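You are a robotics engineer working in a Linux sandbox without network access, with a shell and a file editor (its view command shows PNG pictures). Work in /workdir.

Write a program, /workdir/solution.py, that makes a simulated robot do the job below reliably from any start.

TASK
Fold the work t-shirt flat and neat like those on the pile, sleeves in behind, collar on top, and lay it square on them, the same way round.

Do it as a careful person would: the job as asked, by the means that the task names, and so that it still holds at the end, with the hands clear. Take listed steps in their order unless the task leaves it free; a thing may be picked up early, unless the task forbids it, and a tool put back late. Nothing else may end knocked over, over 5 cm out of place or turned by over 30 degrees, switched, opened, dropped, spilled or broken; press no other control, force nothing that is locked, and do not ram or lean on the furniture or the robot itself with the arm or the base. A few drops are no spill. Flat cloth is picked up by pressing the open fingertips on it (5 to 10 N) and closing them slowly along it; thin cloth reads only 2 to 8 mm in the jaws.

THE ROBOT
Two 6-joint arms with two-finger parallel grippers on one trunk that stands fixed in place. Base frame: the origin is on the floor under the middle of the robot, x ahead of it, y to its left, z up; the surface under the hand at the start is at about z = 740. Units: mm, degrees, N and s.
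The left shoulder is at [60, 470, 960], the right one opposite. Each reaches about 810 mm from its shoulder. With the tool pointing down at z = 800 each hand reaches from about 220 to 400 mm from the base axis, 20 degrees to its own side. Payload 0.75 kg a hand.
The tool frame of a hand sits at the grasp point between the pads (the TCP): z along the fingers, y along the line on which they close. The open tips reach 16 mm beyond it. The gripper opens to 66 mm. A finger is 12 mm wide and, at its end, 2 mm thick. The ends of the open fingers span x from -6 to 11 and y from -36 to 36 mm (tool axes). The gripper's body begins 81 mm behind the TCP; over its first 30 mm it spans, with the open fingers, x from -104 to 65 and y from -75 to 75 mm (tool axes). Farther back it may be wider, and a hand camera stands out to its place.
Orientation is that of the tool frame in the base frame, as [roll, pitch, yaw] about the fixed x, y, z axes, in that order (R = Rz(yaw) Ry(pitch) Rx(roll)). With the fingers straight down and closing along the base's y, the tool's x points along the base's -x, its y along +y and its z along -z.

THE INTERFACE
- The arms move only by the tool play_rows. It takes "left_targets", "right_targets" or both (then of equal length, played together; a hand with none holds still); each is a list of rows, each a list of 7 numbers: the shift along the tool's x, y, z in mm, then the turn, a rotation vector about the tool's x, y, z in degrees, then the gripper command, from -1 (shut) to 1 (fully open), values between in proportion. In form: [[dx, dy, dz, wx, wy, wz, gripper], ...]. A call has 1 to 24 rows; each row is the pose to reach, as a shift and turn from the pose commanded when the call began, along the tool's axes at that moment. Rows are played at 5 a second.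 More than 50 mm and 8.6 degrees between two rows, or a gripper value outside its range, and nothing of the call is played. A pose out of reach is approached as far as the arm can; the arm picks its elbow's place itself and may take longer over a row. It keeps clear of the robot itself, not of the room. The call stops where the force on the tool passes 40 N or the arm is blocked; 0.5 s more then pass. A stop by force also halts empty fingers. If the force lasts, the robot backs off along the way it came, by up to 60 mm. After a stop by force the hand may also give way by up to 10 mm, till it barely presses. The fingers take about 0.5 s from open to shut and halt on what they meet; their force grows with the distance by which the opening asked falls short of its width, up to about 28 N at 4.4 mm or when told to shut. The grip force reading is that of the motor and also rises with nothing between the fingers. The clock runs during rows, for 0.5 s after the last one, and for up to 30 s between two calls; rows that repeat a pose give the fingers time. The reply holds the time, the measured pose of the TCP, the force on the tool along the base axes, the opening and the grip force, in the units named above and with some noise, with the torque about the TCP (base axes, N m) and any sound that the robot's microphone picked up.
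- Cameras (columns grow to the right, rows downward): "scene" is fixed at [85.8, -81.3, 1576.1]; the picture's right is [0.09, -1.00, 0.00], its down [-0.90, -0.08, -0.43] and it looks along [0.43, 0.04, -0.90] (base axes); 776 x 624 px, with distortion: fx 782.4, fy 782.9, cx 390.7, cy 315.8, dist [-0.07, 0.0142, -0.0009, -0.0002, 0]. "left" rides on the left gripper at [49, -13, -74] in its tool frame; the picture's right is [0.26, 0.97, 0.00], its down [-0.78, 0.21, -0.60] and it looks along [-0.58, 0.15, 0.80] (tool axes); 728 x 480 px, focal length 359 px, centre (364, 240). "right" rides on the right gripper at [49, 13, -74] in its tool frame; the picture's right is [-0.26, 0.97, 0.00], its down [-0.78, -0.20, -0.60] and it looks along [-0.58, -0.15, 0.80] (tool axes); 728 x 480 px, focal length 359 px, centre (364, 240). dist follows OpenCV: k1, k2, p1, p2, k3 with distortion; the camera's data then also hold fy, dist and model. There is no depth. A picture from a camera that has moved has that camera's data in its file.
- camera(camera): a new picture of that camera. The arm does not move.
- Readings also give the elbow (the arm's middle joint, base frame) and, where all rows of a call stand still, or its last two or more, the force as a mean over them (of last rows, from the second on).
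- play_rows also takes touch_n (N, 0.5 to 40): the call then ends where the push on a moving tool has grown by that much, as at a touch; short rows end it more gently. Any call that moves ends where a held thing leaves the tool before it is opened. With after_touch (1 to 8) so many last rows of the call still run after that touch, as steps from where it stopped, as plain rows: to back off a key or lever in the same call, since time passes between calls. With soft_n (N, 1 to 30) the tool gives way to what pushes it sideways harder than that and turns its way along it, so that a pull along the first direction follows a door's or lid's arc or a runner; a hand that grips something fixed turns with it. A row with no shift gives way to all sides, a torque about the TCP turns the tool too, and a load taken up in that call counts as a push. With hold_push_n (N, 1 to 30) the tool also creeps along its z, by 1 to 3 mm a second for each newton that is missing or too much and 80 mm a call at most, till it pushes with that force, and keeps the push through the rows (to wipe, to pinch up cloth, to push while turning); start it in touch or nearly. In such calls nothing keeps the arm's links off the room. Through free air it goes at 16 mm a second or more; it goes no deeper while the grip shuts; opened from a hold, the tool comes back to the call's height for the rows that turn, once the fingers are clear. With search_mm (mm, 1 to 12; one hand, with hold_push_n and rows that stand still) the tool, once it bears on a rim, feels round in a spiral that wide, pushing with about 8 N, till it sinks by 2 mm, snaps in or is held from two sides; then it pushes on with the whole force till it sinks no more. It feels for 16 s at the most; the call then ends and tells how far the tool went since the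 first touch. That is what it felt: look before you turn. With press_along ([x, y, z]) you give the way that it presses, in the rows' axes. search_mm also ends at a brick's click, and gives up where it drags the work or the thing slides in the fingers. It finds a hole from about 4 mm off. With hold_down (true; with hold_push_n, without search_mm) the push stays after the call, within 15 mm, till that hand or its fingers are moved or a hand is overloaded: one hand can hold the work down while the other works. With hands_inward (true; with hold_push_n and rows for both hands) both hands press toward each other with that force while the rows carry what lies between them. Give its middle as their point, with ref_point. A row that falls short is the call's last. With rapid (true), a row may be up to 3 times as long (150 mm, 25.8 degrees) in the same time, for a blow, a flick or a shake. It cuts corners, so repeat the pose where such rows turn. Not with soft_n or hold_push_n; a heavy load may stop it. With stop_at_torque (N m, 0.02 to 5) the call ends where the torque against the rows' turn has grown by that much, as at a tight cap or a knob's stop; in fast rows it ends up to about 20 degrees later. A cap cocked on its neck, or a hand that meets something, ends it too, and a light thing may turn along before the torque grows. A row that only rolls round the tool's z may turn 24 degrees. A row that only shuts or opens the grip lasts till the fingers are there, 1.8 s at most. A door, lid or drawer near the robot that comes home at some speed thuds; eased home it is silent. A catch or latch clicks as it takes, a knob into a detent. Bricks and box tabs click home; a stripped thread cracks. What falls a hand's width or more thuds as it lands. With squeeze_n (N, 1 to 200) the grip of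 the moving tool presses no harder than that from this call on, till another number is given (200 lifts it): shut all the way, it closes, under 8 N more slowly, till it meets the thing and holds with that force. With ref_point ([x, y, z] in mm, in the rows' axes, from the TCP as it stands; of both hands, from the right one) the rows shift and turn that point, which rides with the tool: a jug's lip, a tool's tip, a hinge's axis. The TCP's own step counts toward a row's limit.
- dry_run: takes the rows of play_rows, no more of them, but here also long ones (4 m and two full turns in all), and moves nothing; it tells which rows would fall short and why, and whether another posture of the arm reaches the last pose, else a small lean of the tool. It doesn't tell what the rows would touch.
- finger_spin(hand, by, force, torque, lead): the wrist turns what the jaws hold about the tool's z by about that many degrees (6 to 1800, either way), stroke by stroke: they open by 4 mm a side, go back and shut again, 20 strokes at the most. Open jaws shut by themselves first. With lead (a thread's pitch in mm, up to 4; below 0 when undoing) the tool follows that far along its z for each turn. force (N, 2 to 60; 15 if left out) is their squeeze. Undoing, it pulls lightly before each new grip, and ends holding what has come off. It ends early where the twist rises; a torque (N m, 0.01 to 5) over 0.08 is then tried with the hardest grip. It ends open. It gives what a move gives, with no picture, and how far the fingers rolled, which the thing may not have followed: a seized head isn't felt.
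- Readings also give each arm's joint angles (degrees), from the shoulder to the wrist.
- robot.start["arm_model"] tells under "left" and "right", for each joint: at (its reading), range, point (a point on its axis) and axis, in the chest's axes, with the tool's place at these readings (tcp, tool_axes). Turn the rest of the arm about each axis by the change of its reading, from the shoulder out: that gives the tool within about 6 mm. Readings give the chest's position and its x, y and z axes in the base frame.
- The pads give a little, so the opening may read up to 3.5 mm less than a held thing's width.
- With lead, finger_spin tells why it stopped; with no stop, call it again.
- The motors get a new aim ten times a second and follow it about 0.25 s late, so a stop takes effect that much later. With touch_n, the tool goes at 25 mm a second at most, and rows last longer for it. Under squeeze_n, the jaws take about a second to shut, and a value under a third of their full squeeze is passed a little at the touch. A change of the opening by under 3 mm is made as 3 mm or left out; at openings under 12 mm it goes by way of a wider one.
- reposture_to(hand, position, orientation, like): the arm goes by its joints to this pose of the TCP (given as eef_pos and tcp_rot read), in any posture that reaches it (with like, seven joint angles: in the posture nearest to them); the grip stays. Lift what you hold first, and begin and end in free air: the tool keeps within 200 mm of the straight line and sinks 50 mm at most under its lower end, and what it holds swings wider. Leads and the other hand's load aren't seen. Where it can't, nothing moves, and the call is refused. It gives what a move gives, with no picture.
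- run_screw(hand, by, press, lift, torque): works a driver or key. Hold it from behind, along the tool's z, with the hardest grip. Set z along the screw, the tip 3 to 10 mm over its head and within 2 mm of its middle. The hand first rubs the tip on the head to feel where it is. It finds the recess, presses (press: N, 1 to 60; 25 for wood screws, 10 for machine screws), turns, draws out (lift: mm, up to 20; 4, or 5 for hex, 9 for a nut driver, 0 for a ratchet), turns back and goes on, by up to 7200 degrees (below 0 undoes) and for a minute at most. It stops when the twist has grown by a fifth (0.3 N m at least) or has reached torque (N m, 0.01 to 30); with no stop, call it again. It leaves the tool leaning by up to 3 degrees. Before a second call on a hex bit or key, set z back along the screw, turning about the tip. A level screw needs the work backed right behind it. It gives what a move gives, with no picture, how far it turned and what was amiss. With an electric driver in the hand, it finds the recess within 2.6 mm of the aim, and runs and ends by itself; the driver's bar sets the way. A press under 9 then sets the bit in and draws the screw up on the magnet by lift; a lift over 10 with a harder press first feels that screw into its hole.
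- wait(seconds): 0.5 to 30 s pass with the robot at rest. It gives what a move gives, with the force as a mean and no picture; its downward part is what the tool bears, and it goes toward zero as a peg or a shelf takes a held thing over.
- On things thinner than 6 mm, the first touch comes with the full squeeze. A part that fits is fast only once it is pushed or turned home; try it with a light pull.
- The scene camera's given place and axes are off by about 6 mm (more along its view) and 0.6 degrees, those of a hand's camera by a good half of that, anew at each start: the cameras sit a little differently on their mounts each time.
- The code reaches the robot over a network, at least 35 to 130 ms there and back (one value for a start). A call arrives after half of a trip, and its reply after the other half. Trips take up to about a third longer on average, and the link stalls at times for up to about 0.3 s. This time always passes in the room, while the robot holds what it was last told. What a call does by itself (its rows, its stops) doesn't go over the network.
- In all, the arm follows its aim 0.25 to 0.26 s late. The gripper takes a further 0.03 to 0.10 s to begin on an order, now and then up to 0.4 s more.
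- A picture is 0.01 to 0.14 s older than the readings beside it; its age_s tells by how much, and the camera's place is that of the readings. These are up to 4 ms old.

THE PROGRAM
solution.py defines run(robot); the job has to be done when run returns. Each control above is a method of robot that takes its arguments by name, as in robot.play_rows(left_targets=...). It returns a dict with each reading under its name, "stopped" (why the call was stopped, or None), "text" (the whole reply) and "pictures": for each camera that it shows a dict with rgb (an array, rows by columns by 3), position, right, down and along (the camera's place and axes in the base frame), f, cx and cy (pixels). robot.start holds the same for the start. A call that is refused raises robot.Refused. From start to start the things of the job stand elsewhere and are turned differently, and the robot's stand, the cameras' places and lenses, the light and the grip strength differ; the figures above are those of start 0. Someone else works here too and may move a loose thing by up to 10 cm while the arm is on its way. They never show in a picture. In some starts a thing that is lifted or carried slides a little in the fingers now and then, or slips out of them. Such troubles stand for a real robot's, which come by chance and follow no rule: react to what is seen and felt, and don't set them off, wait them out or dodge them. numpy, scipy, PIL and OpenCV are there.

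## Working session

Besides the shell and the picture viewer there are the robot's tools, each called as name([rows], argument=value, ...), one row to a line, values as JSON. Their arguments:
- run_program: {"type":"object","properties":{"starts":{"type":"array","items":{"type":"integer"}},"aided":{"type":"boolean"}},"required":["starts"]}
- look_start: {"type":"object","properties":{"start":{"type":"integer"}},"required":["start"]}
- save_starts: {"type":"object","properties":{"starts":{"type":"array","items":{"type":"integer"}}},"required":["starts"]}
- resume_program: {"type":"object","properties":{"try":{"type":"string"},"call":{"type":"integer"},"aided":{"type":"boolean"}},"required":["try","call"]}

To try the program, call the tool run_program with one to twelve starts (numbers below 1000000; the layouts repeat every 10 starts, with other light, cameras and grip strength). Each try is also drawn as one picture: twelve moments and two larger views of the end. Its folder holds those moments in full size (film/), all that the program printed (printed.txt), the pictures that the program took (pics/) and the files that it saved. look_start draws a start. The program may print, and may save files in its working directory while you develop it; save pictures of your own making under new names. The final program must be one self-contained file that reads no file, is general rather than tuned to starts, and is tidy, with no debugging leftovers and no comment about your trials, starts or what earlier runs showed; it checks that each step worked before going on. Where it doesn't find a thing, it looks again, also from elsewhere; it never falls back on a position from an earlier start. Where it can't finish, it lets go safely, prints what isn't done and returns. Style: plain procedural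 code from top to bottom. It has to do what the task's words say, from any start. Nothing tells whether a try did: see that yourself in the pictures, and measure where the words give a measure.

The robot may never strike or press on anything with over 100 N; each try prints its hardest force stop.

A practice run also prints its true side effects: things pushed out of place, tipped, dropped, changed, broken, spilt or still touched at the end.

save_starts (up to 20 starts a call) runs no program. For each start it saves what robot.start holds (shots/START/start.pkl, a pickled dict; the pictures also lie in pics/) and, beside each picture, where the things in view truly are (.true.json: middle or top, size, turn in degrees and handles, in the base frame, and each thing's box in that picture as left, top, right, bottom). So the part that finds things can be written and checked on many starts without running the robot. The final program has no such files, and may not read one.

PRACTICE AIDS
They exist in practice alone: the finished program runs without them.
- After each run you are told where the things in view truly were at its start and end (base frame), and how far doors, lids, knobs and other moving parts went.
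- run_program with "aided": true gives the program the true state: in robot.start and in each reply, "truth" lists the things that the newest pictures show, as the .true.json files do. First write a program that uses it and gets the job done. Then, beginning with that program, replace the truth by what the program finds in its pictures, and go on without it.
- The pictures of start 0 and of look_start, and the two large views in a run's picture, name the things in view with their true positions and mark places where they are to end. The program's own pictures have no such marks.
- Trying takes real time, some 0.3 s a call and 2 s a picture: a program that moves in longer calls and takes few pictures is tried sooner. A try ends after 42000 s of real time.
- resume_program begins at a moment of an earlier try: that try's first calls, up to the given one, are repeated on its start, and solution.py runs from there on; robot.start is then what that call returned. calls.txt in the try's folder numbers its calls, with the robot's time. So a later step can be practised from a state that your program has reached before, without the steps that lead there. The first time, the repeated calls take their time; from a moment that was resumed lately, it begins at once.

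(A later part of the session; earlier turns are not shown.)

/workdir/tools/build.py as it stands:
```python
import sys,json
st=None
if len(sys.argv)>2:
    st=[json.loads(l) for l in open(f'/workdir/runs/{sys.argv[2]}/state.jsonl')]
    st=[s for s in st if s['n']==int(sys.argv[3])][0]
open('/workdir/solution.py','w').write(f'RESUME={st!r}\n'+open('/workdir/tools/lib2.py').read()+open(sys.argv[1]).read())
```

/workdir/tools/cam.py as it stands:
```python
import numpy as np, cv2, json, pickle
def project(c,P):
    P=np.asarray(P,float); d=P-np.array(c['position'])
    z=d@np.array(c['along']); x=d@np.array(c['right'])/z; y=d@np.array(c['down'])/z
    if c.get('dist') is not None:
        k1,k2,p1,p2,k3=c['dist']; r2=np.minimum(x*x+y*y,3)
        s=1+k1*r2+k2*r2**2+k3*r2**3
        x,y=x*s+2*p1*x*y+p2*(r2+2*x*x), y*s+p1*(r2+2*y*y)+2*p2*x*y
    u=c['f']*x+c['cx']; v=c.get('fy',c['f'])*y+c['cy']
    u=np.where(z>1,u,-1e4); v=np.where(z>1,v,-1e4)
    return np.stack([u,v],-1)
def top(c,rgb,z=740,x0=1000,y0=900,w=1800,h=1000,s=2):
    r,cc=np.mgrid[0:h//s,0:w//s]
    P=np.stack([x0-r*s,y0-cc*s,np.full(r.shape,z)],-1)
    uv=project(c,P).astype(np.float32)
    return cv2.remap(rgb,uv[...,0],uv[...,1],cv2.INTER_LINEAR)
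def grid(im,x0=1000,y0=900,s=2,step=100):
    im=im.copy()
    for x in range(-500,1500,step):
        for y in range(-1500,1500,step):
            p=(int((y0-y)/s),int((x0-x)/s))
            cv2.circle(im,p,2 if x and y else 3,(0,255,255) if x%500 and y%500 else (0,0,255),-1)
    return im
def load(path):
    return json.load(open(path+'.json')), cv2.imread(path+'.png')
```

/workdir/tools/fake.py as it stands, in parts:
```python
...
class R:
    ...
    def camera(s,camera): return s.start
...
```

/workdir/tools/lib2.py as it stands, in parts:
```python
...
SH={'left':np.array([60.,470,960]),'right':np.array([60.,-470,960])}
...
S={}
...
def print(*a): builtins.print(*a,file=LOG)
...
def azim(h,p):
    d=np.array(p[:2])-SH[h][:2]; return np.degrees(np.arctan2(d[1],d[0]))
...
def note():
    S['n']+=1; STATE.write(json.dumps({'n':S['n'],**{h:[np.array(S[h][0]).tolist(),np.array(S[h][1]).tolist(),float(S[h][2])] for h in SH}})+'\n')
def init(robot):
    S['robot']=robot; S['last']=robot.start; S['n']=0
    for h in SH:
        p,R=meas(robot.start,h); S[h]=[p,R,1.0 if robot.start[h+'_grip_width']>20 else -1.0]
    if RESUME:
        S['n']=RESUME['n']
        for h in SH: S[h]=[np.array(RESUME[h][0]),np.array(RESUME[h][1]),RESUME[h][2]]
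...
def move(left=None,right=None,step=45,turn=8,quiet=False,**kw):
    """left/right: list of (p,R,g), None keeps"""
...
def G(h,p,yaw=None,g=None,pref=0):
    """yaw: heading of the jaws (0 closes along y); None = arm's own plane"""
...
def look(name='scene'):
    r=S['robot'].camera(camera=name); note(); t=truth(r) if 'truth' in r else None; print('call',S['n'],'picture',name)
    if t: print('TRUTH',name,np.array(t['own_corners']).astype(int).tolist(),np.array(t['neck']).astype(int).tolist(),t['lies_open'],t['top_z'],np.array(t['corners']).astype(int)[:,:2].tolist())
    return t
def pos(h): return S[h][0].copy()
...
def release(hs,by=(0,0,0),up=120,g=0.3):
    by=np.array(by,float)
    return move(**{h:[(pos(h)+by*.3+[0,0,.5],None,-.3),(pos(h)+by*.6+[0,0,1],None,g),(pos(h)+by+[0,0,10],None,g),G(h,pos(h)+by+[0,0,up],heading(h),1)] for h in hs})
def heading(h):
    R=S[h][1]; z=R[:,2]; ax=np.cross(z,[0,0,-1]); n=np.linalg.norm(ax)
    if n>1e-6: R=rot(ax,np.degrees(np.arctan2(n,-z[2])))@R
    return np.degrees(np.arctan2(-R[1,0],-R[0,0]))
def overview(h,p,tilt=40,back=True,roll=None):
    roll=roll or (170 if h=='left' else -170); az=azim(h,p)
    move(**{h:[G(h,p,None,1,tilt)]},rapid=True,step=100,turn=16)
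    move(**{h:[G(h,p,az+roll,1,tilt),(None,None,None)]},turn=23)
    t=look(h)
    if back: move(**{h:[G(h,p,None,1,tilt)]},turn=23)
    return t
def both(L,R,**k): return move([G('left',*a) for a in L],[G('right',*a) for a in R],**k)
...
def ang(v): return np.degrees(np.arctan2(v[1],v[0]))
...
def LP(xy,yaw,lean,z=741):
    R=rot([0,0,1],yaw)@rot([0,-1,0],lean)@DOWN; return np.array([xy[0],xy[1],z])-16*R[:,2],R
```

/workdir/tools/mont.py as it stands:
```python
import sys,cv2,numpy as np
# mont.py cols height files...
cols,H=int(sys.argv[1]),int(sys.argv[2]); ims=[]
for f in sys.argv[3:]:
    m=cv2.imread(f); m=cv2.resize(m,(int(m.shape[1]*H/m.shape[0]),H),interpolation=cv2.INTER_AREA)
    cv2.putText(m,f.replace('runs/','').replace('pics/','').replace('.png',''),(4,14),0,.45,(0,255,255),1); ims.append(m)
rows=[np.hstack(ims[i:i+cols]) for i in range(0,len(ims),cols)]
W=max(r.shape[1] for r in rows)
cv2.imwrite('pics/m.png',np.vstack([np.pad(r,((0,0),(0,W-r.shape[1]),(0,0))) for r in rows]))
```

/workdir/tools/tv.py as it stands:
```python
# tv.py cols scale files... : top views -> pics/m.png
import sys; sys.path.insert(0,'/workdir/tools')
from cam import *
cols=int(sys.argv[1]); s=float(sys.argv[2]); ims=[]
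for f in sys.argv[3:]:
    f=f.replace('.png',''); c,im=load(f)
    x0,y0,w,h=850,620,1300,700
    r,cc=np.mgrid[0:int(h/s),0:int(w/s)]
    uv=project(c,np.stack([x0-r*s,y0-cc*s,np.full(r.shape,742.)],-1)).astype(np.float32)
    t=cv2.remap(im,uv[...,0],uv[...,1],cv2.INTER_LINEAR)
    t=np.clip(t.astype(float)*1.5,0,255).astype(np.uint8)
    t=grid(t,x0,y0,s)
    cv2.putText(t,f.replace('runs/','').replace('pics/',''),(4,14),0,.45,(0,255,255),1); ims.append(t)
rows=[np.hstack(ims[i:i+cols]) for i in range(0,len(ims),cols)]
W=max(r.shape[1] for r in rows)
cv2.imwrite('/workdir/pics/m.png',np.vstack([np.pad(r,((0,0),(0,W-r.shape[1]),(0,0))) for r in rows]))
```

View /workdir/runs/013_start0/film.png

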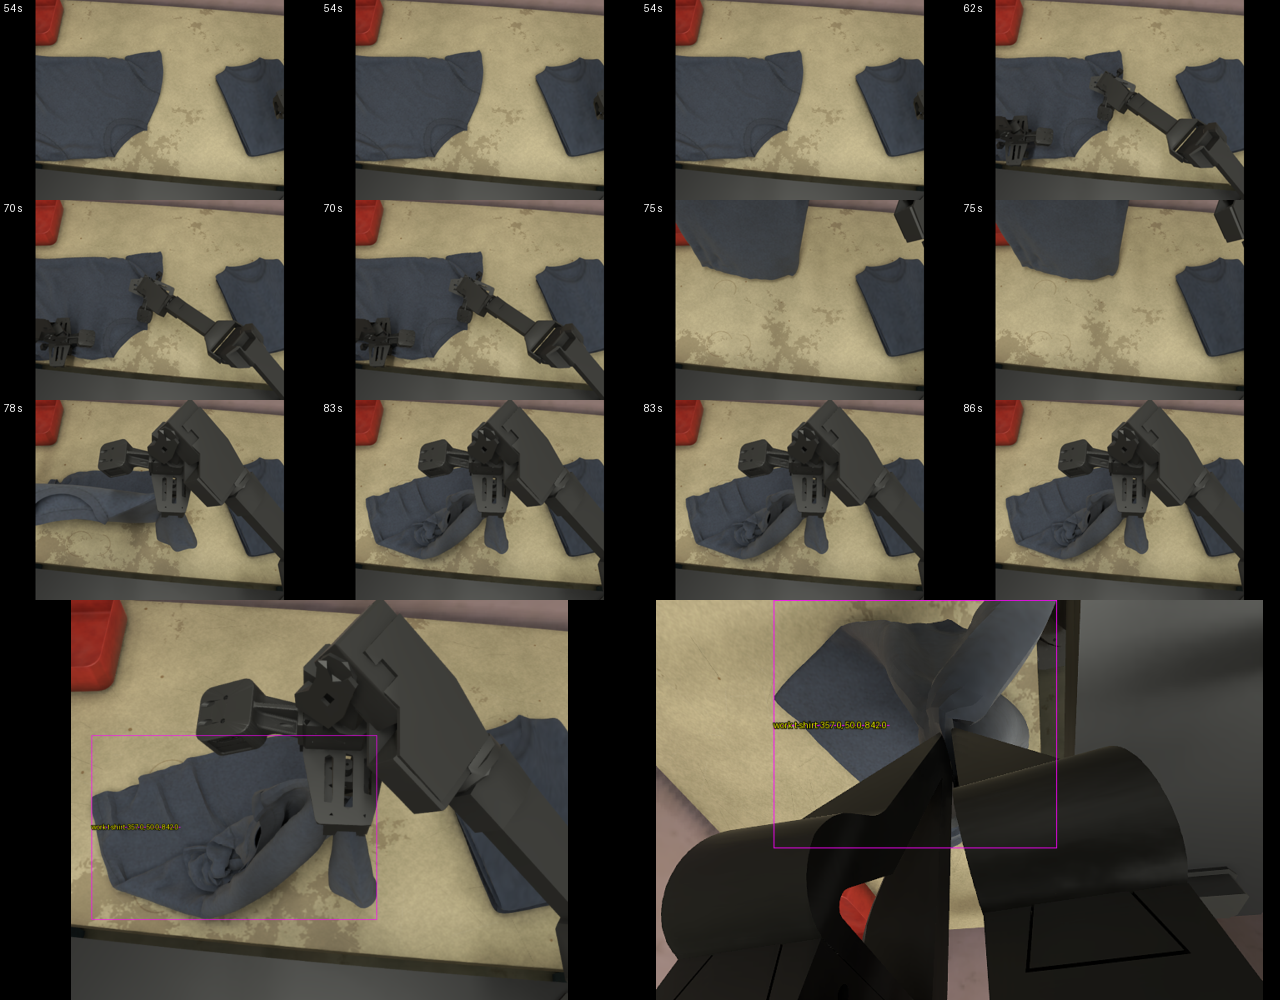

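```bash
cd /workdir; cat >> tools/lib2.py <<'E'
def pinch2(goals,open_=1,depth=8,floor=741):
    way={}
    for h,(xy,yaw,lean) in goals.items():
        tip,R=LP(xy,yaw,lean,floor); q=lambda z:tip+[0,0,z]
        gs=np.linspace(open_,-1,6)[1:].tolist()+[-1,-1]
        way[h]=[G(h,q(130),yaw,open_),(q(50),R,None),(q(20),None,None),(q(3),None,None),(q(-depth),None,None),(q(-depth-.3),None,None)]+[(q(-depth-.3*(i%2)),None,g) for i,g in enumerate(gs)]
    return move(**way)
def park():
    both([([300,560,1100],)],[([350,-450,1000],)]); return look()
E
cat > exp.py <<'E'
def run(robot):
    init(robot)
    def P(y,yaw,xf=590,L=280):
        return [([400,y,1370],yaw,None,50),([350,y,1330],yaw,None,50),([xf+45,y,758+L+15],yaw),([xf,y,758+L],yaw),([xf-L*.7,y,758+L*.7],yaw),([xf-L-5,y,775],yaw)]
    both(P(340,-90),P(-55,90)); look()
    release(['left','right']); park()
    overview('left',[380,230,1320])
E
python3 tools/build.py exp.py 013_start0 18
```

```text
(no output)
```

resume_program(try="013_start0", call=18, aided=true)

```text
start 0: the program ran to its end; ended at 94 s after 10 calls; force stops 0; side effects: none; picture: runs/024_start0/film.png
truly, at the start (base frame, mm): work t-shirt middle [479.0, -78.0, 782.0], its own corners (two of the hem, then the upper outer ends) [[448.0, -24.0, 742.0], [388.0, -80.0, 741.0], [519.0, -139.0, 741.0], [373.0, 32.0, 741.0]], the middle of its top edge [506.0, -73.0, 748.0], 13% lying open; folded work shirt middle [501.0, -427.0, 769.0], turned -69.0 degrees
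truly, at the end (base frame, mm): work t-shirt middle [415.0, 194.0, 752.0], its own corners (two of the hem, then the upper outer ends) [[423.0, 37.0, 742.0], [370.0, 405.0, 743.0], [377.0, 347.0, 770.0], [339.0, -46.0, 741.0]], the middle of its top edge [232.0, 154.0, 742.0], 45% lying open; folded work shirt middle [501.0, -427.0, 769.0], turned -69.0 degrees; folded work shirt middle [505.0, -438.0, 749.0], turned -71.0 degrees
```

```bash
cd /workdir; cut -c1-220 runs/024_start0/log.txt; python3 tools/tv.py 1 1.6 $(ls runs/024_start0/pics/*.png | tail -2)
```

```text
#19 t80.6 l cmd [358. 340. 882.] err [ 3.2 -3.8  2.5] rot [-0.9  0.1 -0. ] F [2.5, -1.2, -0.5] w 3.9 27.8 j [23, 4, 0, 120, 1, 55, -67] 
#19 t80.6 r cmd [358. -55. 882.] err [ -0.2   1.5 -11.3] rot [-1.   0.7  0.4] F [5.7, 6.5, -2.2] w 2.2 21.1 j [54, 38, 0, 70, 0, 74, -36] 
#20 t81.7 l cmd [305. 340. 775.] err [ 5.9 -4.6  5.3] rot [-1.1 -0.6  0. ] F [0.9, 0.7, 1.3] w 3.9 28.2 j [28, 13, 0, 136, 1, 30, -64] 
#20 t81.7 r cmd [305. -55. 775.] err [2.9 2.2 5. ] rot [ 0.3 -0.4  0.3] F [-0.1, 0.9, 0.4] w 2.2 21.0 j [59, 40, 0, 85, 0, 55, -31] 
call 21 picture scene
TRUTH scene [[423, 37, 742], [370, 405, 743], [377, 347, 770], [338, -47, 741]] [239, 152, 742] 0.44 784.0 [[561, -28], [574, 418], [303, 395], [310, -68]]
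#22 t84.0 l cmd [305. 340. 895.] err [-3.9  1.9 -4.5] rot [-0.3  1.  -0. ] F [0.3, -0.3, -2.9] w 65.9 0.1 j [28, -5, 0, 131, 1, 55, -63] 
#22 t84.0 r cmd [305. -55. 895.] err [  0.7  -2.8 -11.3] rot [-1.5  0.6  0.1] F [0.3, -1.0, -2.6] w 65.9 0.0 j [59, 31, 0, 80, 0, 71, -31] 
#23 t87.4 l cmd [ 300.  560. 1100.] err [-4.5 -0.1 -7.1] rot [-1.8  0.4 -0.7] F [-2.6, -1.9, -3.8] w 65.9 0.0 j [-22, -19, 0, 104, 2, 97, -2] 
#23 t87.4 r cmd [ 350. -450. 1000.] err [-4.1  3.1 -6.8] rot [0.7 0.9 0.6] F [-0.4, 0.1, -2.3] w 65.9 0.0 j [4, -12, 0, 116, 1, 77, -1] 
call 24 picture scene
TRUTH scene [[423, 37, 742], [370, 405, 743], [377, 347, 770], [339, -46, 741]] [232, 154, 742] 0.45 784.0 [[561, -28], [574, 418], [289, 383], [301, -63]]
#25 t89.0 l cmd [ 380.  230. 1320.] err [ 1.3  3.7 -2.8] rot [-0.7  1.   0.5] F [-3.0, 2.5, -6.5] w 65.9 0.0 j [36, 0, 0, 46, 1, 95, 0] 
#26 t91.6 l cmd [ 380.  230. 1320.] err [ 0.8  4.1 -2.5] rot [-0.3  0.6 -0.1] F [1.1, -0.3, 0.4] w 65.9 0.1 j [36, 0, 0, 46, 1, 95, 170] 
call 27 picture left
TRUTH left [[423, 37, 742], [370, 405, 743], [377, 347, 770], [339, -46, 741]] [232, 154, 742] 0.45 784.0 [[561, -28], [574, 418], [289, 383], [301, -63]]
#28 t93.9 l cmd [ 380.  230. 1320.] err [0.3 5.3 0.8] rot [-0.8  0.3  0.6] F [1.4, -1.0, 3.0] w 65.9 0.0 j [36, -1, 0, 45, 1, 95, 0] 
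```

View /workdir/pics/m.png

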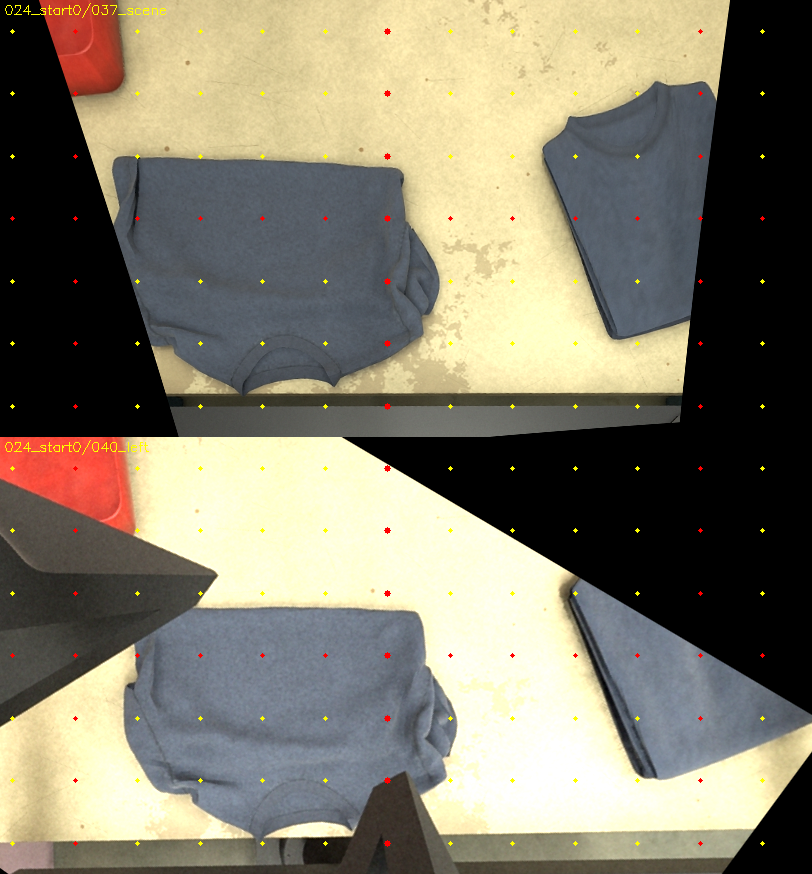

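```bash
cd /workdir
cat > exp.py <<'E'
def run(robot):
    init(robot)
    def P(y,yaw,xf=590,L=280):
        return [([520,y,1400],yaw,None,50),([270,y,1410],yaw,None,50),([262,y,1400],yaw,None,50),([260,y,1390],yaw,None,50),([300,y,1330],yaw,None,50),([400,y,1280],yaw,None,40),([xf+45,y,758+L+15],yaw),([xf,y,758+L],yaw),([xf-L*.7,y,758+L*.7],yaw),([xf-L-5,y,775],yaw)]
    both(P(340,-90),P(-55,90))
    release(['left','right']); park()
E
python3 tools/build.py exp.py 013_start0 18
```

```text
(no output)
```

resume_program(try="013_start0", call=18, aided=true)

```text
start 0: the program ran to its end; ended at 89 s after 5 calls; force stops 0; side effects: none; picture: runs/025_start0/film.png
truly, at the start (base frame, mm): work t-shirt middle [479.0, -78.0, 782.0], its own corners (two of the hem, then the upper outer ends) [[448.0, -24.0, 742.0], [388.0, -80.0, 741.0], [519.0, -139.0, 741.0], [373.0, 32.0, 741.0]], the middle of its top edge [506.0, -73.0, 748.0], 13% lying open; folded work shirt middle [501.0, -427.0, 769.0], turned -69.0 degrees
truly, at the end (base frame, mm): work t-shirt middle [414.0, 189.0, 749.0], its own corners (two of the hem, then the upper outer ends) [[274.0, 1.0, 741.0], [371.0, 363.0, 741.0], [362.0, 341.0, 756.0], [337.0, -61.0, 744.0]], the middle of its top edge [230.0, 152.0, 742.0], 47% lying open; folded work shirt middle [501.0, -427.0, 769.0], turned -69.0 degrees; folded work shirt middle [505.0, -438.0, 749.0], turned -71.0 degrees
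```

```bash
cd /workdir; cut -c1-220 runs/025_start0/log.txt | tail -2; python3 tools/tv.py 1 1.2 $(ls runs/025_start0/pics/*.png | tail -1)
```

```text
call 23 picture scene
TRUTH scene [[274, 1, 741], [371, 363, 741], [362, 341, 756], [337, -61, 744]] [230, 152, 742] 0.47 778.0 [[571, -31], [575, 425], [299, 398], [303, -61]]
```

View /workdir/pics/m.png

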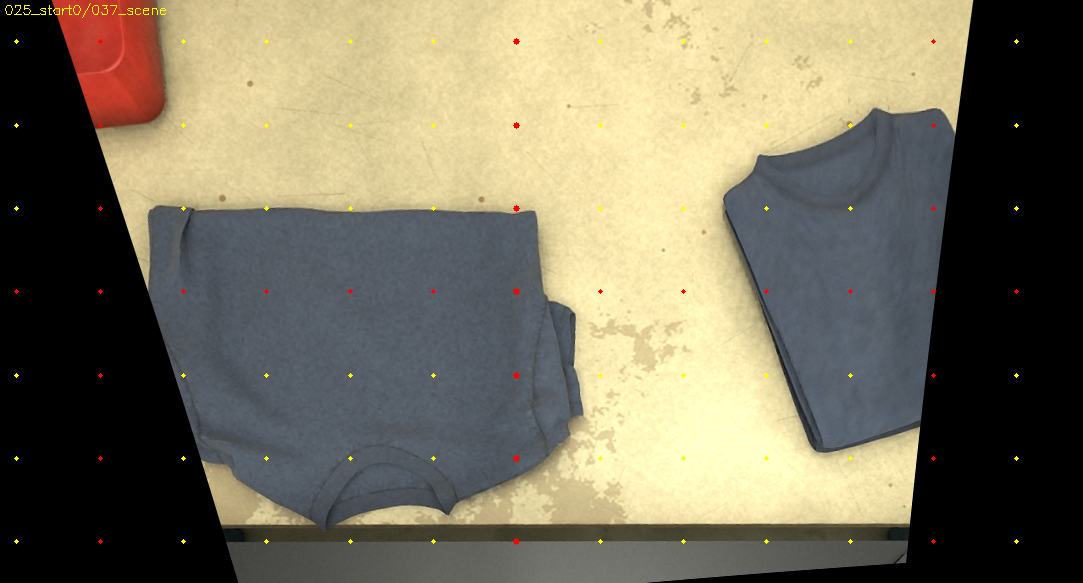

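```bash
cd /workdir
python3 - <<'E'
import json,glob
seen={}
for s in range(20):
    for f in glob.glob(f'shots/{s}/pics/*.true.json'):
        for t in json.load(open(f))['things']:
            if t['name']!='work t-shirt': seen[(s%10,t['name'],t['centre'][2])]={k:v for k,v in t.items() if k not in('box','name')}
for k in sorted(seen): print(k[0],k[1][:6],seen[k])
E
cat > exp.py <<'E'
def run(robot):
    init(robot)
    overview('right',[400,-450,1330],tilt=35,back=False)
    for az,roll in ((-50,-170),(-75,-170)):
        p=SH['right']+[300*np.cos(np.radians(az)),300*np.sin(np.radians(az)),380]
        move(right=[G('right',p,az+roll,1,45),(None,None,None)],turn=8); look('right')
E
python3 tools/build.py exp.py 025_start0 23
```

```text
0 folded {'centre': [501.0, -427.0, 769.0], 'size': [286.0, 372.0, 20.0], 'yaw': -69.0, 'tilt': 0, 'foot_top_z': [760.0, 779.0]}
1 folded {'centre': [404.0, -267.0, 749.0], 'size': [286.0, 372.0, 20.0], 'yaw': -83.0, 'tilt': 0, 'foot_top_z': [736.0, 762.0]}
1 folded {'centre': [399.0, -268.0, 769.0], 'size': [286.0, 372.0, 20.0], 'yaw': -80.0, 'tilt': 0, 'foot_top_z': [760.0, 779.0]}
2 folded {'centre': [404.0, -314.0, 749.0], 'size': [286.0, 372.0, 20.0], 'yaw': -76.0, 'tilt': 0, 'foot_top_z': [736.0, 762.0]}
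2 folded {'centre': [399.0, -308.0, 769.0], 'size': [286.0, 372.0, 20.0], 'yaw': -74.0, 'tilt': 0, 'foot_top_z': [760.0, 779.0]}
3 folded {'centre': [493.0, -444.0, 749.0], 'size': [286.0, 372.0, 20.0], 'yaw': -105.0, 'tilt': 0, 'foot_top_z': [736.0, 762.0]}
3 folded {'centre': [491.0, -438.0, 769.0], 'size': [286.0, 372.0, 20.0], 'yaw': -102.0, 'tilt': 0, 'foot_top_z': [760.0, 779.0]}
4 folded {'centre': [457.0, -244.0, 749.0], 'size': [286.0, 372.0, 20.0], 'yaw': -82.0, 'tilt': 0, 'foot_top_z': [736.0, 762.0]}
4 folded {'centre': [452.0, -245.0, 769.0], 'size': [286.0, 372.0, 20.0], 'yaw': -80.0, 'tilt': 0, 'foot_top_z': [760.0, 779.0]}
5 folded {'centre': [391.0, -471.0, 749.0], 'size': [286.0, 372.0, 20.0], 'yaw': -90.0, 'tilt': 0, 'foot_top_z': [736.0, 762.0]}
5 folded {'centre': [386.0, -465.0, 769.0], 'size': [286.0, 372.0, 20.0], 'yaw': -87.0, 'tilt': 0, 'foot_top_z': [760.0, 779.0]}
6 folded {'centre': [407.0, -444.0, 749.0], 'size': [286.0, 372.0, 20.0], 'yaw': -101.0, 'tilt': 0, 'foot_top_z': [736.0, 762.0]}
6 folded {'centre': [403.0, -433.0, 769.0], 'size': [286.0, 372.0, 20.0], 'yaw': -98.0, 'tilt': 0, 'foot_top_z': [760.0, 779.0]}
7 folded {'centre': [407.0, -373.0, 749.0], 'size': [286.0, 372.0, 20.0], 'yaw': -105.0, 'tilt': 0, 'foot_top_z': [736.0, 762.0]}
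7 folded {'centre': [405.0, -367.0, 769.0], 'size': [286.0, 372.0, 20.0], 'yaw': -103.0, 'tilt': 0, 'foot_top_z': [760.0, 779.0]}
8 folded {'centre': [416.0, -417.0, 749.0], 'size': [286.0, 372.0, 20.0], 'yaw': -81.0, 'tilt': 0, 'foot_top_z': [736.0, 762.0]}
8 folded {'centre': [411.0, -416.0, 769.0], 'size': [286.0, 372.0, 20.0], 'yaw': -78.0, 'tilt': 0, 'foot_top_z': [760.0, 779.0]}
9 folded {'centre': [458.0, -433.0, 749.0], 'size': [286.0, 372.0, 20.0], 'yaw': -103.0, 'tilt': 0, 'foot_top_z': [736.0, 762.0]}
9 folded {'centre': [455.0, -424.0, 769.0], 'size': [286.0, 372.0, 20.0], 'yaw': -100.0, 'tilt': 0, 'foot_top_z': [760.0, 779.0]}
```

resume_program(try="025_start0", call=23, aided=true)

```text
start 0: the program ran to its end; ended at 96 s after 7 calls; force stops 0; side effects: none; picture: runs/026_start0/film.png
truly, at the start (base frame, mm): work t-shirt middle [479.0, -78.0, 782.0], its own corners (two of the hem, then the upper outer ends) [[448.0, -24.0, 742.0], [388.0, -80.0, 741.0], [519.0, -139.0, 741.0], [373.0, 32.0, 741.0]], the middle of its top edge [506.0, -73.0, 748.0], 13% lying open; folded work shirt middle [501.0, -427.0, 769.0], turned -69.0 degrees
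truly, at the end (base frame, mm): work t-shirt middle [414.0, 189.0, 749.0], its own corners (two of the hem, then the upper outer ends) [[274.0, 1.0, 741.0], [371.0, 363.0, 741.0], [362.0, 341.0, 756.0], [337.0, -61.0, 744.0]], the middle of its top edge [230.0, 152.0, 742.0], 47% lying open
```

```bash
cd /workdir; cut -c1-220 runs/026_start0/log.txt | tail -2; python3 tools/mont.py 3 360 $(ls runs/026_start0/pics/*right.png | tail -3)
```

```text
call 30 picture right
TRUTH right [[274, 1, 741], [371, 363, 741], [362, 341, 756], [337, -61, 744]] [230, 152, 742] 0.47 778.0 [[571, -31], [575, 425], [299, 398], [303, -61]]
```

View /workdir/pics/m.png

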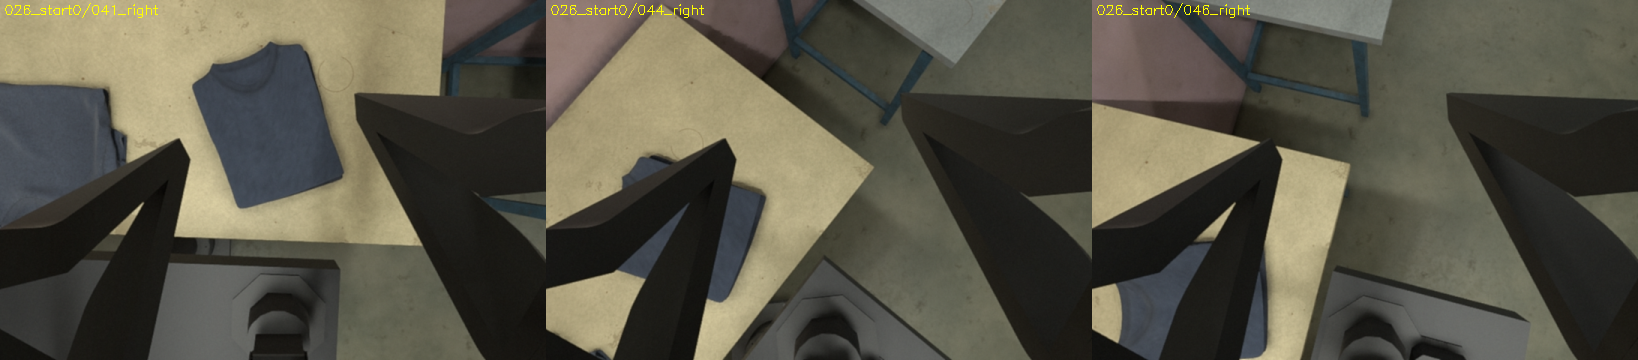

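```bash
cd /workdir; cat > exp.py <<'E'
def piles(r=None):
    r=S['robot'].camera(camera='scene'); note()
    print([(t['centre'],t['yaw']) for t in r['truth'] if t['name'].startswith('folded')])
def run(robot):
    init(robot)
    c=np.array([501,-427,0.]); v=np.array([-.358,.934,0]); q=lambda d,z:c+v*d+[0,0,z]
    move(right=[G('right',q(-180,900),-69,1),G('right',q(-180,800),-69),G('right',q(-180,768),-69),(None,None,None)])
    piles()
    for d in (-150,-140,-130,-120):
        move(right=[G('right',q(d,768),-69),(None,None,None),(None,None,None)],step=10)
    piles()
    if abs(S['last']['right_eef_pos'][1]-pos('right')[1])<10:
        move(right=[G('right',q(0,768),-69),(None,None,None)],step=15); piles()
    move(right=[(pos('right')-v*20,None,None),(pos('right')-v*20+[0,0,150],None,None)]); piles()
E
python3 tools/build.py exp.py 025_start0 23
```

```text
(no output)
```

resume_program(try="025_start0", call=23, aided=true)

```text
start 0: the program ran to its end; ended at 102 s after 11 calls; force stops 0; side effects: ts pile was pushed out of place; picture: runs/027_start0/film.png
truly, at the start (base frame, mm): work t-shirt middle [479.0, -78.0, 782.0], its own corners (two of the hem, then the upper outer ends) [[448.0, -24.0, 742.0], [388.0, -80.0, 741.0], [519.0, -139.0, 741.0], [373.0, 32.0, 741.0]], the middle of its top edge [506.0, -73.0, 748.0], 13% lying open; folded work shirt middle [501.0, -427.0, 769.0], turned -69.0 degrees
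truly, at the end (base frame, mm): work t-shirt middle [414.0, 189.0, 749.0], its own corners (two of the hem, then the upper outer ends) [[274.0, 1.0, 741.0], [371.0, 363.0, 741.0], [362.0, 341.0, 756.0], [337.0, -61.0, 744.0]], the middle of its top edge [230.0, 152.0, 742.0], 47% lying open; folded work shirt middle [427.0, -289.0, 769.0], turned -62.0 degrees; folded work shirt middle [430.0, -303.0, 749.0], turned -65.0 degrees
```

```bash
cd /workdir; cut -c1-220 runs/027_start0/log.txt
```

```text
#24 t92.3 r cmd [ 565. -595.  768.] err [-0.1  7.1 -1.9] rot [ 0.8 -0.1  0.3] F [-1.4, -0.4, 1.3] w 65.9 0.0 j [-14, 47, 0, 73, 1, 59, 55] 
[([505.0, -438.0, 749.0], -71.0), ([501.0, -427.0, 769.0], -69.0)]
#26 t94.1 r cmd [ 555. -567.  768.] err [ -3.   -0.1 -10.3] rot [ 0.9  0.9 -0.6] F [6.7, -3.5, -2.0] w 65.9 0.1 j [-12, 46, 0, 78, 1, 57, 58] 
#27 t95.4 r cmd [ 551. -558.  768.] err [ -1.8  -1.8 -10.6] rot [ 0.9  0.8 -0.7] F [7.2, -3.4, -2.3] w 65.9 0.0 j [-11, 45, 0, 80, 1, 56, 58] 
#28 t96.8 r cmd [ 548. -548.  768.] err [ -3.   -1.9 -10.5] rot [ 0.9  0.9 -0.6] F [6.6, -3.8, -2.6] w 65.9 0.0 j [-10, 44, 0, 82, 1, 55, 59] 
#29 t98.1 r cmd [ 544. -539.  768.] err [ -2.2  -1.8 -10.1] rot [ 0.9  0.9 -0.5] F [7.3, -2.8, -3.1] w 65.9 0.1 j [-9, 44, 0, 83, 1, 54, 60] 
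[([483.0, -407.0, 749.0], -68.0), ([479.0, -392.0, 769.0], -65.0)]
#31 t100.8 r cmd [ 501. -427.  768.] err [-2.2 -2.7 -7. ] rot [ 0.6  1.  -0.2] F [5.9, -1.0, -2.6] w 65.9 0.0 j [5, 36, 0, 97, 1, 48, 73] 
[([430.0, -303.0, 749.0], -65.0), ([427.0, -289.0, 769.0], -62.0)]
#33 t102.4 r cmd [ 508. -446.  918.] err [ -3.1   4.  -15. ] rot [0.9 1.8 0.2] F [-1.0, 0.2, -2.3] w 65.9 0.1 j [3, 23, 0, 88, 1, 70, 72] 
[([427.0, -289.0, 769.0], -62.0), ([430.0, -303.0, 749.0], -65.0)]
```

```bash
cd /workdir
cat >> tools/lib2.py <<'E'
HALF=np.array([184.,146.]); GYR=220.
def push_set():
    out=[]
    for ax in (0,1):
        for sg in (-1,1):
            for off in (-.8,-.55,-.3,0,.3,.55,.8):
                for dev in (-20,0,20):
                    r=np.zeros(2); r[ax]=sg*(HALF[ax]+8); r[1-ax]=off*HALF[1-ax]
                    n=np.zeros(2); n[ax]=-sg; a=np.radians(dev); f=np.array([n[0]*np.cos(a)-n[1]*np.sin(a),n[0]*np.sin(a)+n[1]*np.cos(a)])
                    for s in (15,30,50,75,105,140,180): out.append([*r,*n,*f,s])
    return np.array(out)
def slide(pose,A,frac=1.):
    """pose (...,3), pushes A (...,7)"""
    w=(A[...,0]*A[...,5]-A[...,1]*A[...,4])/GYR**2*A[...,6]*frac+1e-9; s=A[...,6]*frac
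    a,b=np.sin(w)/w,(1-np.cos(w))/w
    d=np.stack([a*A[...,4]-b*A[...,5],b*A[...,4]+a*A[...,5]],-1)*s[...,None]
    return np.concatenate([world(pose,d),(pose[...,2]+w)[...,None]],-1)
def world(pose,r):
    c,s=np.cos(pose[...,2]),np.sin(pose[...,2])
    return np.stack([pose[...,0]+c*r[...,0]-s*r[...,1],pose[...,1]+s*r[...,0]+c*r[...,1]],-1)
def plan_push(pose,goal,ymax):
    A=push_set(); beam=np.array([pose]); first=np.array([-1]); spent=np.zeros(1); best=(1e9,None)
    for depth in range(5):
        P=beam[:,None]; ok=True
        for fr in (0,.5,1):
            Q=slide(P,A[None],fr); tip=world(Q,A[None,:,:2]-(25*A[None,:,2:4] if fr==0 else 0)); d=np.linalg.norm(tip-SH['right'][:2],axis=-1)
            ok=ok&(tip[...,0]>240)&(d<590)&(d>190)
            if fr:
                for k in ((1,1),(1,-1),(-1,1),(-1,-1)):
                    q=world(Q,HALF*k); ok=ok&(q[...,0]>min(195,world(pose,HALF*k)[0]-1))&(q[...,1]<ymax)
        err=np.hypot(np.linalg.norm(Q[...,:2]-goal[:2],axis=-1),200*(Q[...,2]-goal[2]))
        cost=spent[:,None]+10+A[None,:,6]*.03; tot=np.where(ok,err+cost,1e9)
        idx=np.argsort(tot,axis=None)[:20000]; i,j=np.unravel_index(idx,tot.shape)
        _,k=np.unique(np.round(Q[i,j]/[12,12,.06]),axis=0,return_index=True); k=np.sort(k)[:250]; i,j=i[k],j[k]
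        beam=Q[i,j]; first=j if depth==0 else first[i]; spent=cost[i,j]
        if tot[i[0],j[0]]<best[0]: best=(tot[i[0],j[0]],first[0],depth+1)
    return A[best[1]],best
def pile_truth():
    r=S['robot'].camera(camera='scene'); note()
    T=[t for t in r['truth'] if t['name'].startswith('folded')]; t=max(T,key=lambda t:t['centre'][2])
    return np.array([*t['centre'][:2],np.radians(t['yaw']+90)])
def do_push(pose,a):
    start=world(pose,a[:2]-25*a[2:4]); n=world(np.array([0,0,pose[2]]),a[2:4]); az=azim('right',start)
    yaw=az+(ang(n)-az+90)%180-90
    pts=[world(slide(pose,a,f),a[:2]) for f in np.linspace(0,1,6)]; end=slide(pose,a); back=pts[-1]-15*world(np.array([0,0,end[2]]),a[2:4])
    q=lambda p,z,g=None:G('right',[p[0],p[1],z],yaw,g)
    move(right=[q(start,870,-1),q(start,790),q(start,770)],quiet=True)
    move(right=[q(p,770) for p in pts]+[q(pts[-1],770),q(back,772),q(back,880)],step=25,quiet=True)
    return end
def bring(goal,ymax,tol=14):
    for i in range(8):
        pose=pile_truth(); print('pile',np.round(pose[:2]),round(np.degrees(pose[2])))
        if np.hypot(np.linalg.norm(pose[:2]-goal[:2]),200*(pose[2]-goal[2]))<tol: break
        t=time.time(); a,b=plan_push(pose,goal,ymax); e=do_push(pose,a); print('push',np.round(a,2),b,'->',np.round(e[:2]),round(np.degrees(e[2])))
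    return pose
E
cat > exp.py <<'E'
def run(robot):
    init(robot)
    bring(np.array([440,-290,np.radians(-45)]),-45,18); park()
E
python3 tools/build.py exp.py 025_start0 23; cat > /tmp/t.py <<'E'
import os; os.chdir('/tmp'); exec(open('/workdir/solution.py').read())
PILE={0:(501,-427,-69),1:(399,-268,-80),2:(399,-308,-74),3:(491,-438,-102),4:(452,-245,-80),5:(385,-465,-87),6:(403,-433,-98),7:(405,-367,-103),8:(411,-416,-78),9:(455,-424,-100)}
W=np.array([440,-290,np.radians(-45)])
for k,p in PILE.items():
    H=np.array([p[0],p[1],np.radians(p[2]+90)]); out=[]
    for a,b,ym in ((H,W,-45),(W,H,0)):
        t=time.time(); pose=a.copy(); n=0; L=0
        while np.hypot(np.linalg.norm(pose[:2]-b[:2]),200*(pose[2]-b[2]))>18 and n<8:
            A,_=plan_push(pose,b,ym); pose=slide(pose,A); n+=1; L+=A[6]
        out.append((n,L,round((time.time()-t)/n,1)))
    builtins.print(k,out)
E
python3 /tmp/t.py
```

```text
0 [(3, np.float64(330.0), 0.4), (3, np.float64(390.0), 0.4)]
1 [(3, np.float64(350.0), 0.4), (3, np.float64(395.0), 0.4)]
2 [(3, np.float64(310.0), 0.4), (4, np.float64(365.0), 0.4)]
3 [(2, np.float64(180.0), 0.4), (2, np.float64(190.0), 0.4)]
4 [(3, np.float64(360.0), 0.4), (4, np.float64(280.0), 0.4)]
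5 [(3, np.float64(285.0), 0.4), (2, np.float64(215.0), 0.4)]
6 [(3, np.float64(245.0), 0.4), (2, np.float64(180.0), 0.4)]
7 [(2, np.float64(155.0), 0.4), (4, np.float64(260.0), 0.4)]
8 [(3, np.float64(335.0), 0.4), (3, np.float64(265.0), 0.4)]
9 [(3, np.float64(185.0), 0.4), (2, np.float64(180.0), 0.4)]
```

resume_program(try="025_start0", call=23, aided=true)

```text
start 0: the program crashed; ended at 99 s after 5 calls; force stops 0; side effects: none; picture: runs/028_start0/film.png
truly, at the start (base frame, mm): work t-shirt middle [479.0, -78.0, 782.0], its own corners (two of the hem, then the upper outer ends) [[448.0, -24.0, 742.0], [388.0, -80.0, 741.0], [519.0, -139.0, 741.0], [373.0, 32.0, 741.0]], the middle of its top edge [506.0, -73.0, 748.0], 13% lying open; folded work shirt middle [501.0, -427.0, 769.0], turned -69.0 degrees
truly, at the end (base frame, mm): work t-shirt middle [414.0, 189.0, 749.0], its own corners (two of the hem, then the upper outer ends) [[274.0, 1.0, 741.0], [371.0, 363.0, 741.0], [362.0, 341.0, 756.0], [337.0, -61.0, 744.0]], the middle of its top edge [230.0, 152.0, 742.0], 47% lying open; folded work shirt middle [512.0, -475.0, 769.0], turned -84.0 degrees; folded work shirt middle [515.0, -463.0, 749.0], turned -83.0 degrees
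Traceback (most recent call last):
  File "solution.py", line 233, in run
    bring(np.array([440,-290,np.radians(-45)]),-45,18); park()
    ~~~~~^^^^^^^^^^^^^^^^^^^^^^^^^^^^^^^^^^^^^^^^^^^^^
  File "solution.py", line 229, in bring
    t=time.time(); a,b=plan_push(pose,goal,ymax); e=do_push(pose,a); print('push',np.round(a,2),b,'->',np.round(e[:2]),round(np.degrees(e[2])))
                                                    ~~~~~~~^^^^^^^^
  File "solution.py", line 222, in do_push
    move(right=[q(start,870,-1),q(start,790),q(start,770)],quiet=True)
    ~~~~^^^^^^^^^^^^^^^^^^^^^^^^^^^^^^^^^^^^^^^^^^^^^^^^^^^^^^^^^^^^^^
  File "solution.py", line 66, in move
    note(); print('STOP',r['stopped'],extra); raise Exception('stopped')
                                              ^^^^^^^^^^^^^^^^^^^^^^^^^^
Exception: stopped
```

```bash
cd /workdir; cut -c1-220 runs/028_start0/log.txt; python3 tools/tv.py 1 1.4 $(ls runs/028_start0/pics/*.png | tail -1)
```

```text
pile [ 501. -427.] 21
push [ 55.2  154.     0.    -1.     0.34  -0.94  75.  ] (np.float64(43.386669458087326), np.int64(542), 3) -> [ 545. -487.] 12
pile [ 512. -475.] 6
TEXT ['right hand out of reach, approached as far as the arm can: row 9 (row 9: joint 6 at its end (1 is at the shoulder); short by 11.0 mm and 4.0 degrees)']
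STOP None ['right hand out of reach, approached as far as the arm can: row 9 (row 9: joint 6 at its end (1 is at the shoulder); short by 11.0 mm and 4.0 degrees)']
```

View /workdir/pics/m.png

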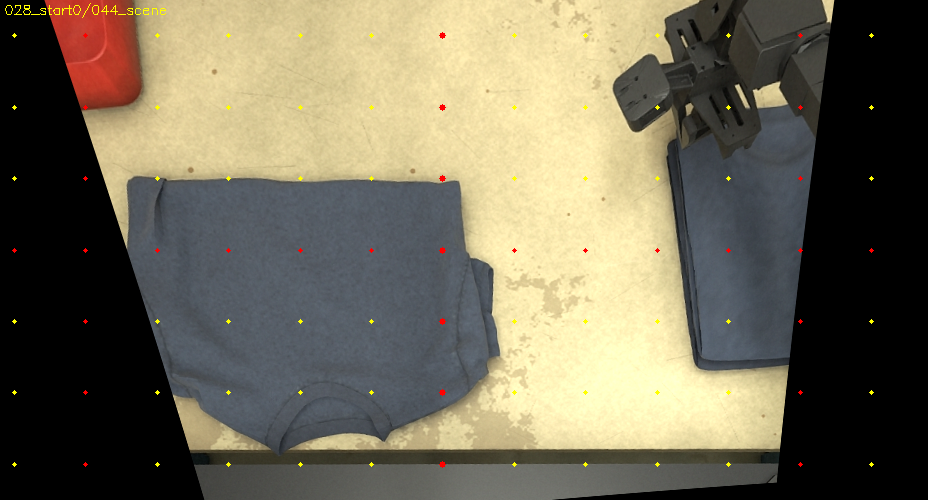

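```bash
cd /workdir
cat > exp.py <<'E'
def run(robot):
    init(robot)
    pinch2({'left':((578,22),-45,22),'right':((286,22),80,0)},open_=.8)
    look('left'); look('right')
    b=pos('left'); a=pos('right'); yw=heading('left'); yr=heading('right'); D=np.linalg.norm((a-b)[:2])/2+8
    L=[(b+[5,0,60],yw)]; R=[(a+[-5,0,60],yr)]
    for th,c,z in ((0,(440,80),1000),(20,(450,100),1200),(55,(480,60),1290),(90,(520,0),1300)):
        e=np.array([np.cos(np.radians(th)),np.sin(np.radians(th))])*D
        L.append(([c[0]+e[0],c[1]+e[1],z],yw+th)); R.append(([c[0]-e[0],c[1]-e[1],z],yr+th))
    both(L,R); look()
    xf=285; W=280
    P=lambda y,yaw:[([xf+200,y,758+W+215],yaw),([xf+100,y,758+W+130],yaw),([xf-45,y,758+W+15],yaw),([xf,y,758+W],yaw),([xf+W*.7,y,758+W*.7],yaw),([xf+W+5,y,785],yaw)]
    both(P(D,yw+90),P(-D,yr+90)); look()
    release(['left','right']); park()
E
python3 tools/build.py exp.py 025_start0 23
```

```text
(no output)
```

resume_program(try="025_start0", call=23, aided=true)

```text
start 0: the program crashed; ended at 93 s after 1 calls; force stops 0; side effects: none; picture: runs/029_start0/film.png
truly, at the start (base frame, mm): work t-shirt middle [479.0, -78.0, 782.0], its own corners (two of the hem, then the upper outer ends) [[448.0, -24.0, 742.0], [388.0, -80.0, 741.0], [519.0, -139.0, 741.0], [373.0, 32.0, 741.0]], the middle of its top edge [506.0, -73.0, 748.0], 13% lying open; folded work shirt middle [501.0, -427.0, 769.0], turned -69.0 degrees
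truly, at the end (base frame, mm): work t-shirt middle [414.0, 189.0, 749.0], its own corners (two of the hem, then the upper outer ends) [[274.0, 1.0, 741.0], [371.0, 363.0, 741.0], [362.0, 341.0, 756.0], [337.0, -61.0, 744.0]], the middle of its top edge [230.0, 152.0, 742.0], 47% lying open
Traceback (most recent call last):
  File "solution.py", line 233, in run
    pinch2({'left':((578,22),-45,22),'right':((286,22),80,0)},open_=.8)
    ~~~~~~^^^^^^^^^^^^^^^^^^^^^^^^^^^^^^^^^^^^^^^^^^^^^^^^^^^^^^^^^^^^^
  File "solution.py", line 173, in pinch2
    return move(**way)
  File "solution.py", line 66, in move
    note(); print('STOP',r['stopped'],extra); raise Exception('stopped')
                                              ^^^^^^^^^^^^^^^^^^^^^^^^^^
Exception: stopped
```

```bash
cd /workdir; cut -c1-220 runs/029_start0/log.txt; python3 tools/mont.py 3 420 $(ls runs/029_start0/pics/*.png | tail -5)
```

```text
#24 t92.8 l cmd [574.  26. 748.] err [-1.8 -3.7 77.1] rot [-1.  -0.8  0.1] F [-14.5, 11.5, 3.9] w 59.8 0.1 j [41, 69, 0, 22, 2, 66, -5] 
#24 t92.8 r cmd [286.  22. 749.] err [ 2.5 -0.2 62.8] rot [ 0.2 -0.4 -0.3] F [1.0, 0.2, 0.9] w 60.1 0.0 j [65, 47, 0, 64, 0, 69, -14] 
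TEXT ['left hand out of reach, approached as far as the arm can: row 17 (row 17: joint 2 at its end (1 is at the shoulder); short by 7.0 mm and 1.0 degrees)']
STOP None ['left hand out of reach, approached as far as the arm can: row 17 (row 17: joint 2 at its end (1 is at the shoulder); short by 7.0 mm and 1.0 degrees)']
```

View /workdir/pics/m.png

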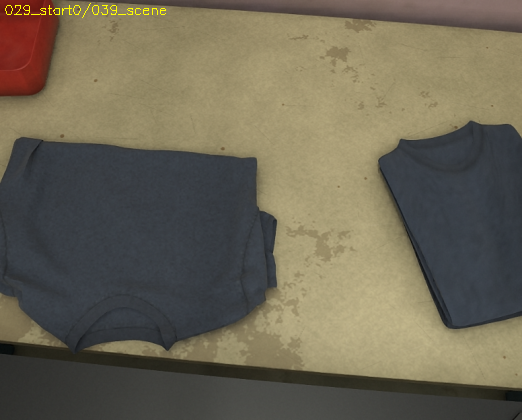

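```bash
cd /workdir; python3 - <<'E'
import pickle,numpy as np
np.set_printoptions(suppress=True,precision=3)
for s in (0,5):
    d=pickle.load(open(f'shots/{s}/start.pkl','rb'))
    if s==0: print(d.keys())
    for h in ('left','right')[:2 if s==0 else 1]:
        m=d['arm_model'][h]; print(h,{k:v for k,v in m.items() if k!='joints'} if isinstance(m,dict) else '')
        for j in m['joints']: print('  ',j)
    print(d['chest position'],d['chest axes'])
E
grep -h "short by" runs/*/log.txt | grep TEXT | cut -c1-250 | head
```

```text
dict_keys(['stopped', 'text', 'time', 'left_eef_pos', 'left_tcp_rot', 'left_ft_force', 'left_ft_torque', 'left_grip_width', 'left_gripper_force', 'left_joint angles', 'left_elbow', 'right_eef_pos', 'right_tcp_rot', 'right_ft_force', 'right_ft_torque', 'right_grip_width', 'right_gripper_force', 'right_joint angles', 'right_elbow', 'chest position', 'chest axes', 'pictures', 'arm_model'])
left {'at': [61.92, 27.82, 0.0, 48.5, 0.08, 105.07, 61.61], 'range': [[-175.0, 175.0], [-104.0, 70.0], [0.0, 0.0], [2.0, 178.0], [-175.0, 175.0], [-105.0, 126.0], [-175.0, 175.0]], 'point': [[60.0, 470.0, -48.0], [60.0, 470.0, 0.0], [60.0, 470.0, 0.0], [150.7, 300.0, 237.5], [242.2, 128.6, 284.9], [287.9, 42.9, 308.5], [286.6, 45.0, 203.8]], 'axis': [[0.0, 0.0, -1.0], [0.8823, 0.4708, 0.0], [0.0, 0.0, 0.0], [0.8823, 0.4708, 0.0], [-0.4574, 0.8572, -0.2366], [0.8824, 0.4705, -0.0014], [0.0126, -0.0207, 0.9997]], 'slides': [False, False, False, False, False, False, False], 'tcp': [285.5, 47.0, 108.8], 'tool_axes': [[-0.9999, 0.0048, 0.0119], [0.005, 0.9998, 0.0206], [-0.0118, 0.0207, -0.9997]]}
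TEXT ['right hand out of reach, approached as far as the arm can: row 17 (row 17: joint 2 at its end (1 is at the shoulder); short by 17.0 mm and 0.0 degrees)']
TEXT ['right hand out of reach, approached as far as the arm can: row 17 (row 17: joint 2 at its end (1 is at the shoulder); short by 12.0 mm and 0.0 degrees)']
TEXT ['right hand out of reach, approached as far as the arm can: row 17 (row 17: joint 2 at its end (1 is at the shoulder); short by 14.0 mm and 0.0 degrees)']
TEXT ["left hand out of reach, approached as far as the arm can: row 2 (row 2: the arm would meet the robot's body; short by 11.0 mm and 0.0 degrees)"]
TEXT ['left hand out of reach, approached as far as the arm can: row 18 (row 18: the arm would meet the other arm; short by 7.0 mm and 2.0 degrees)']
TEXT ["right hand out of reach, approached as far as the arm can: row 18 (row 18: the arm would meet the robot's body; short by 13.0 mm and 0.0 degrees)"]
TEXT ['right hand out of reach, approached as far as the arm can: row 9 (row 9: joint 6 at its end (1 is at the shoulder); short by 11.0 mm and 4.0 degrees)']
TEXT ['left hand out of reach, approached as far as the arm can: row 17 (row 17: joint 2 at its end (1 is at the shoulder); short by 7.0 mm and 1.0 degrees)']Traceback (most recent call last):
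  File "<stdin>", line 8, in <module>
KeyError: 'joints'
```

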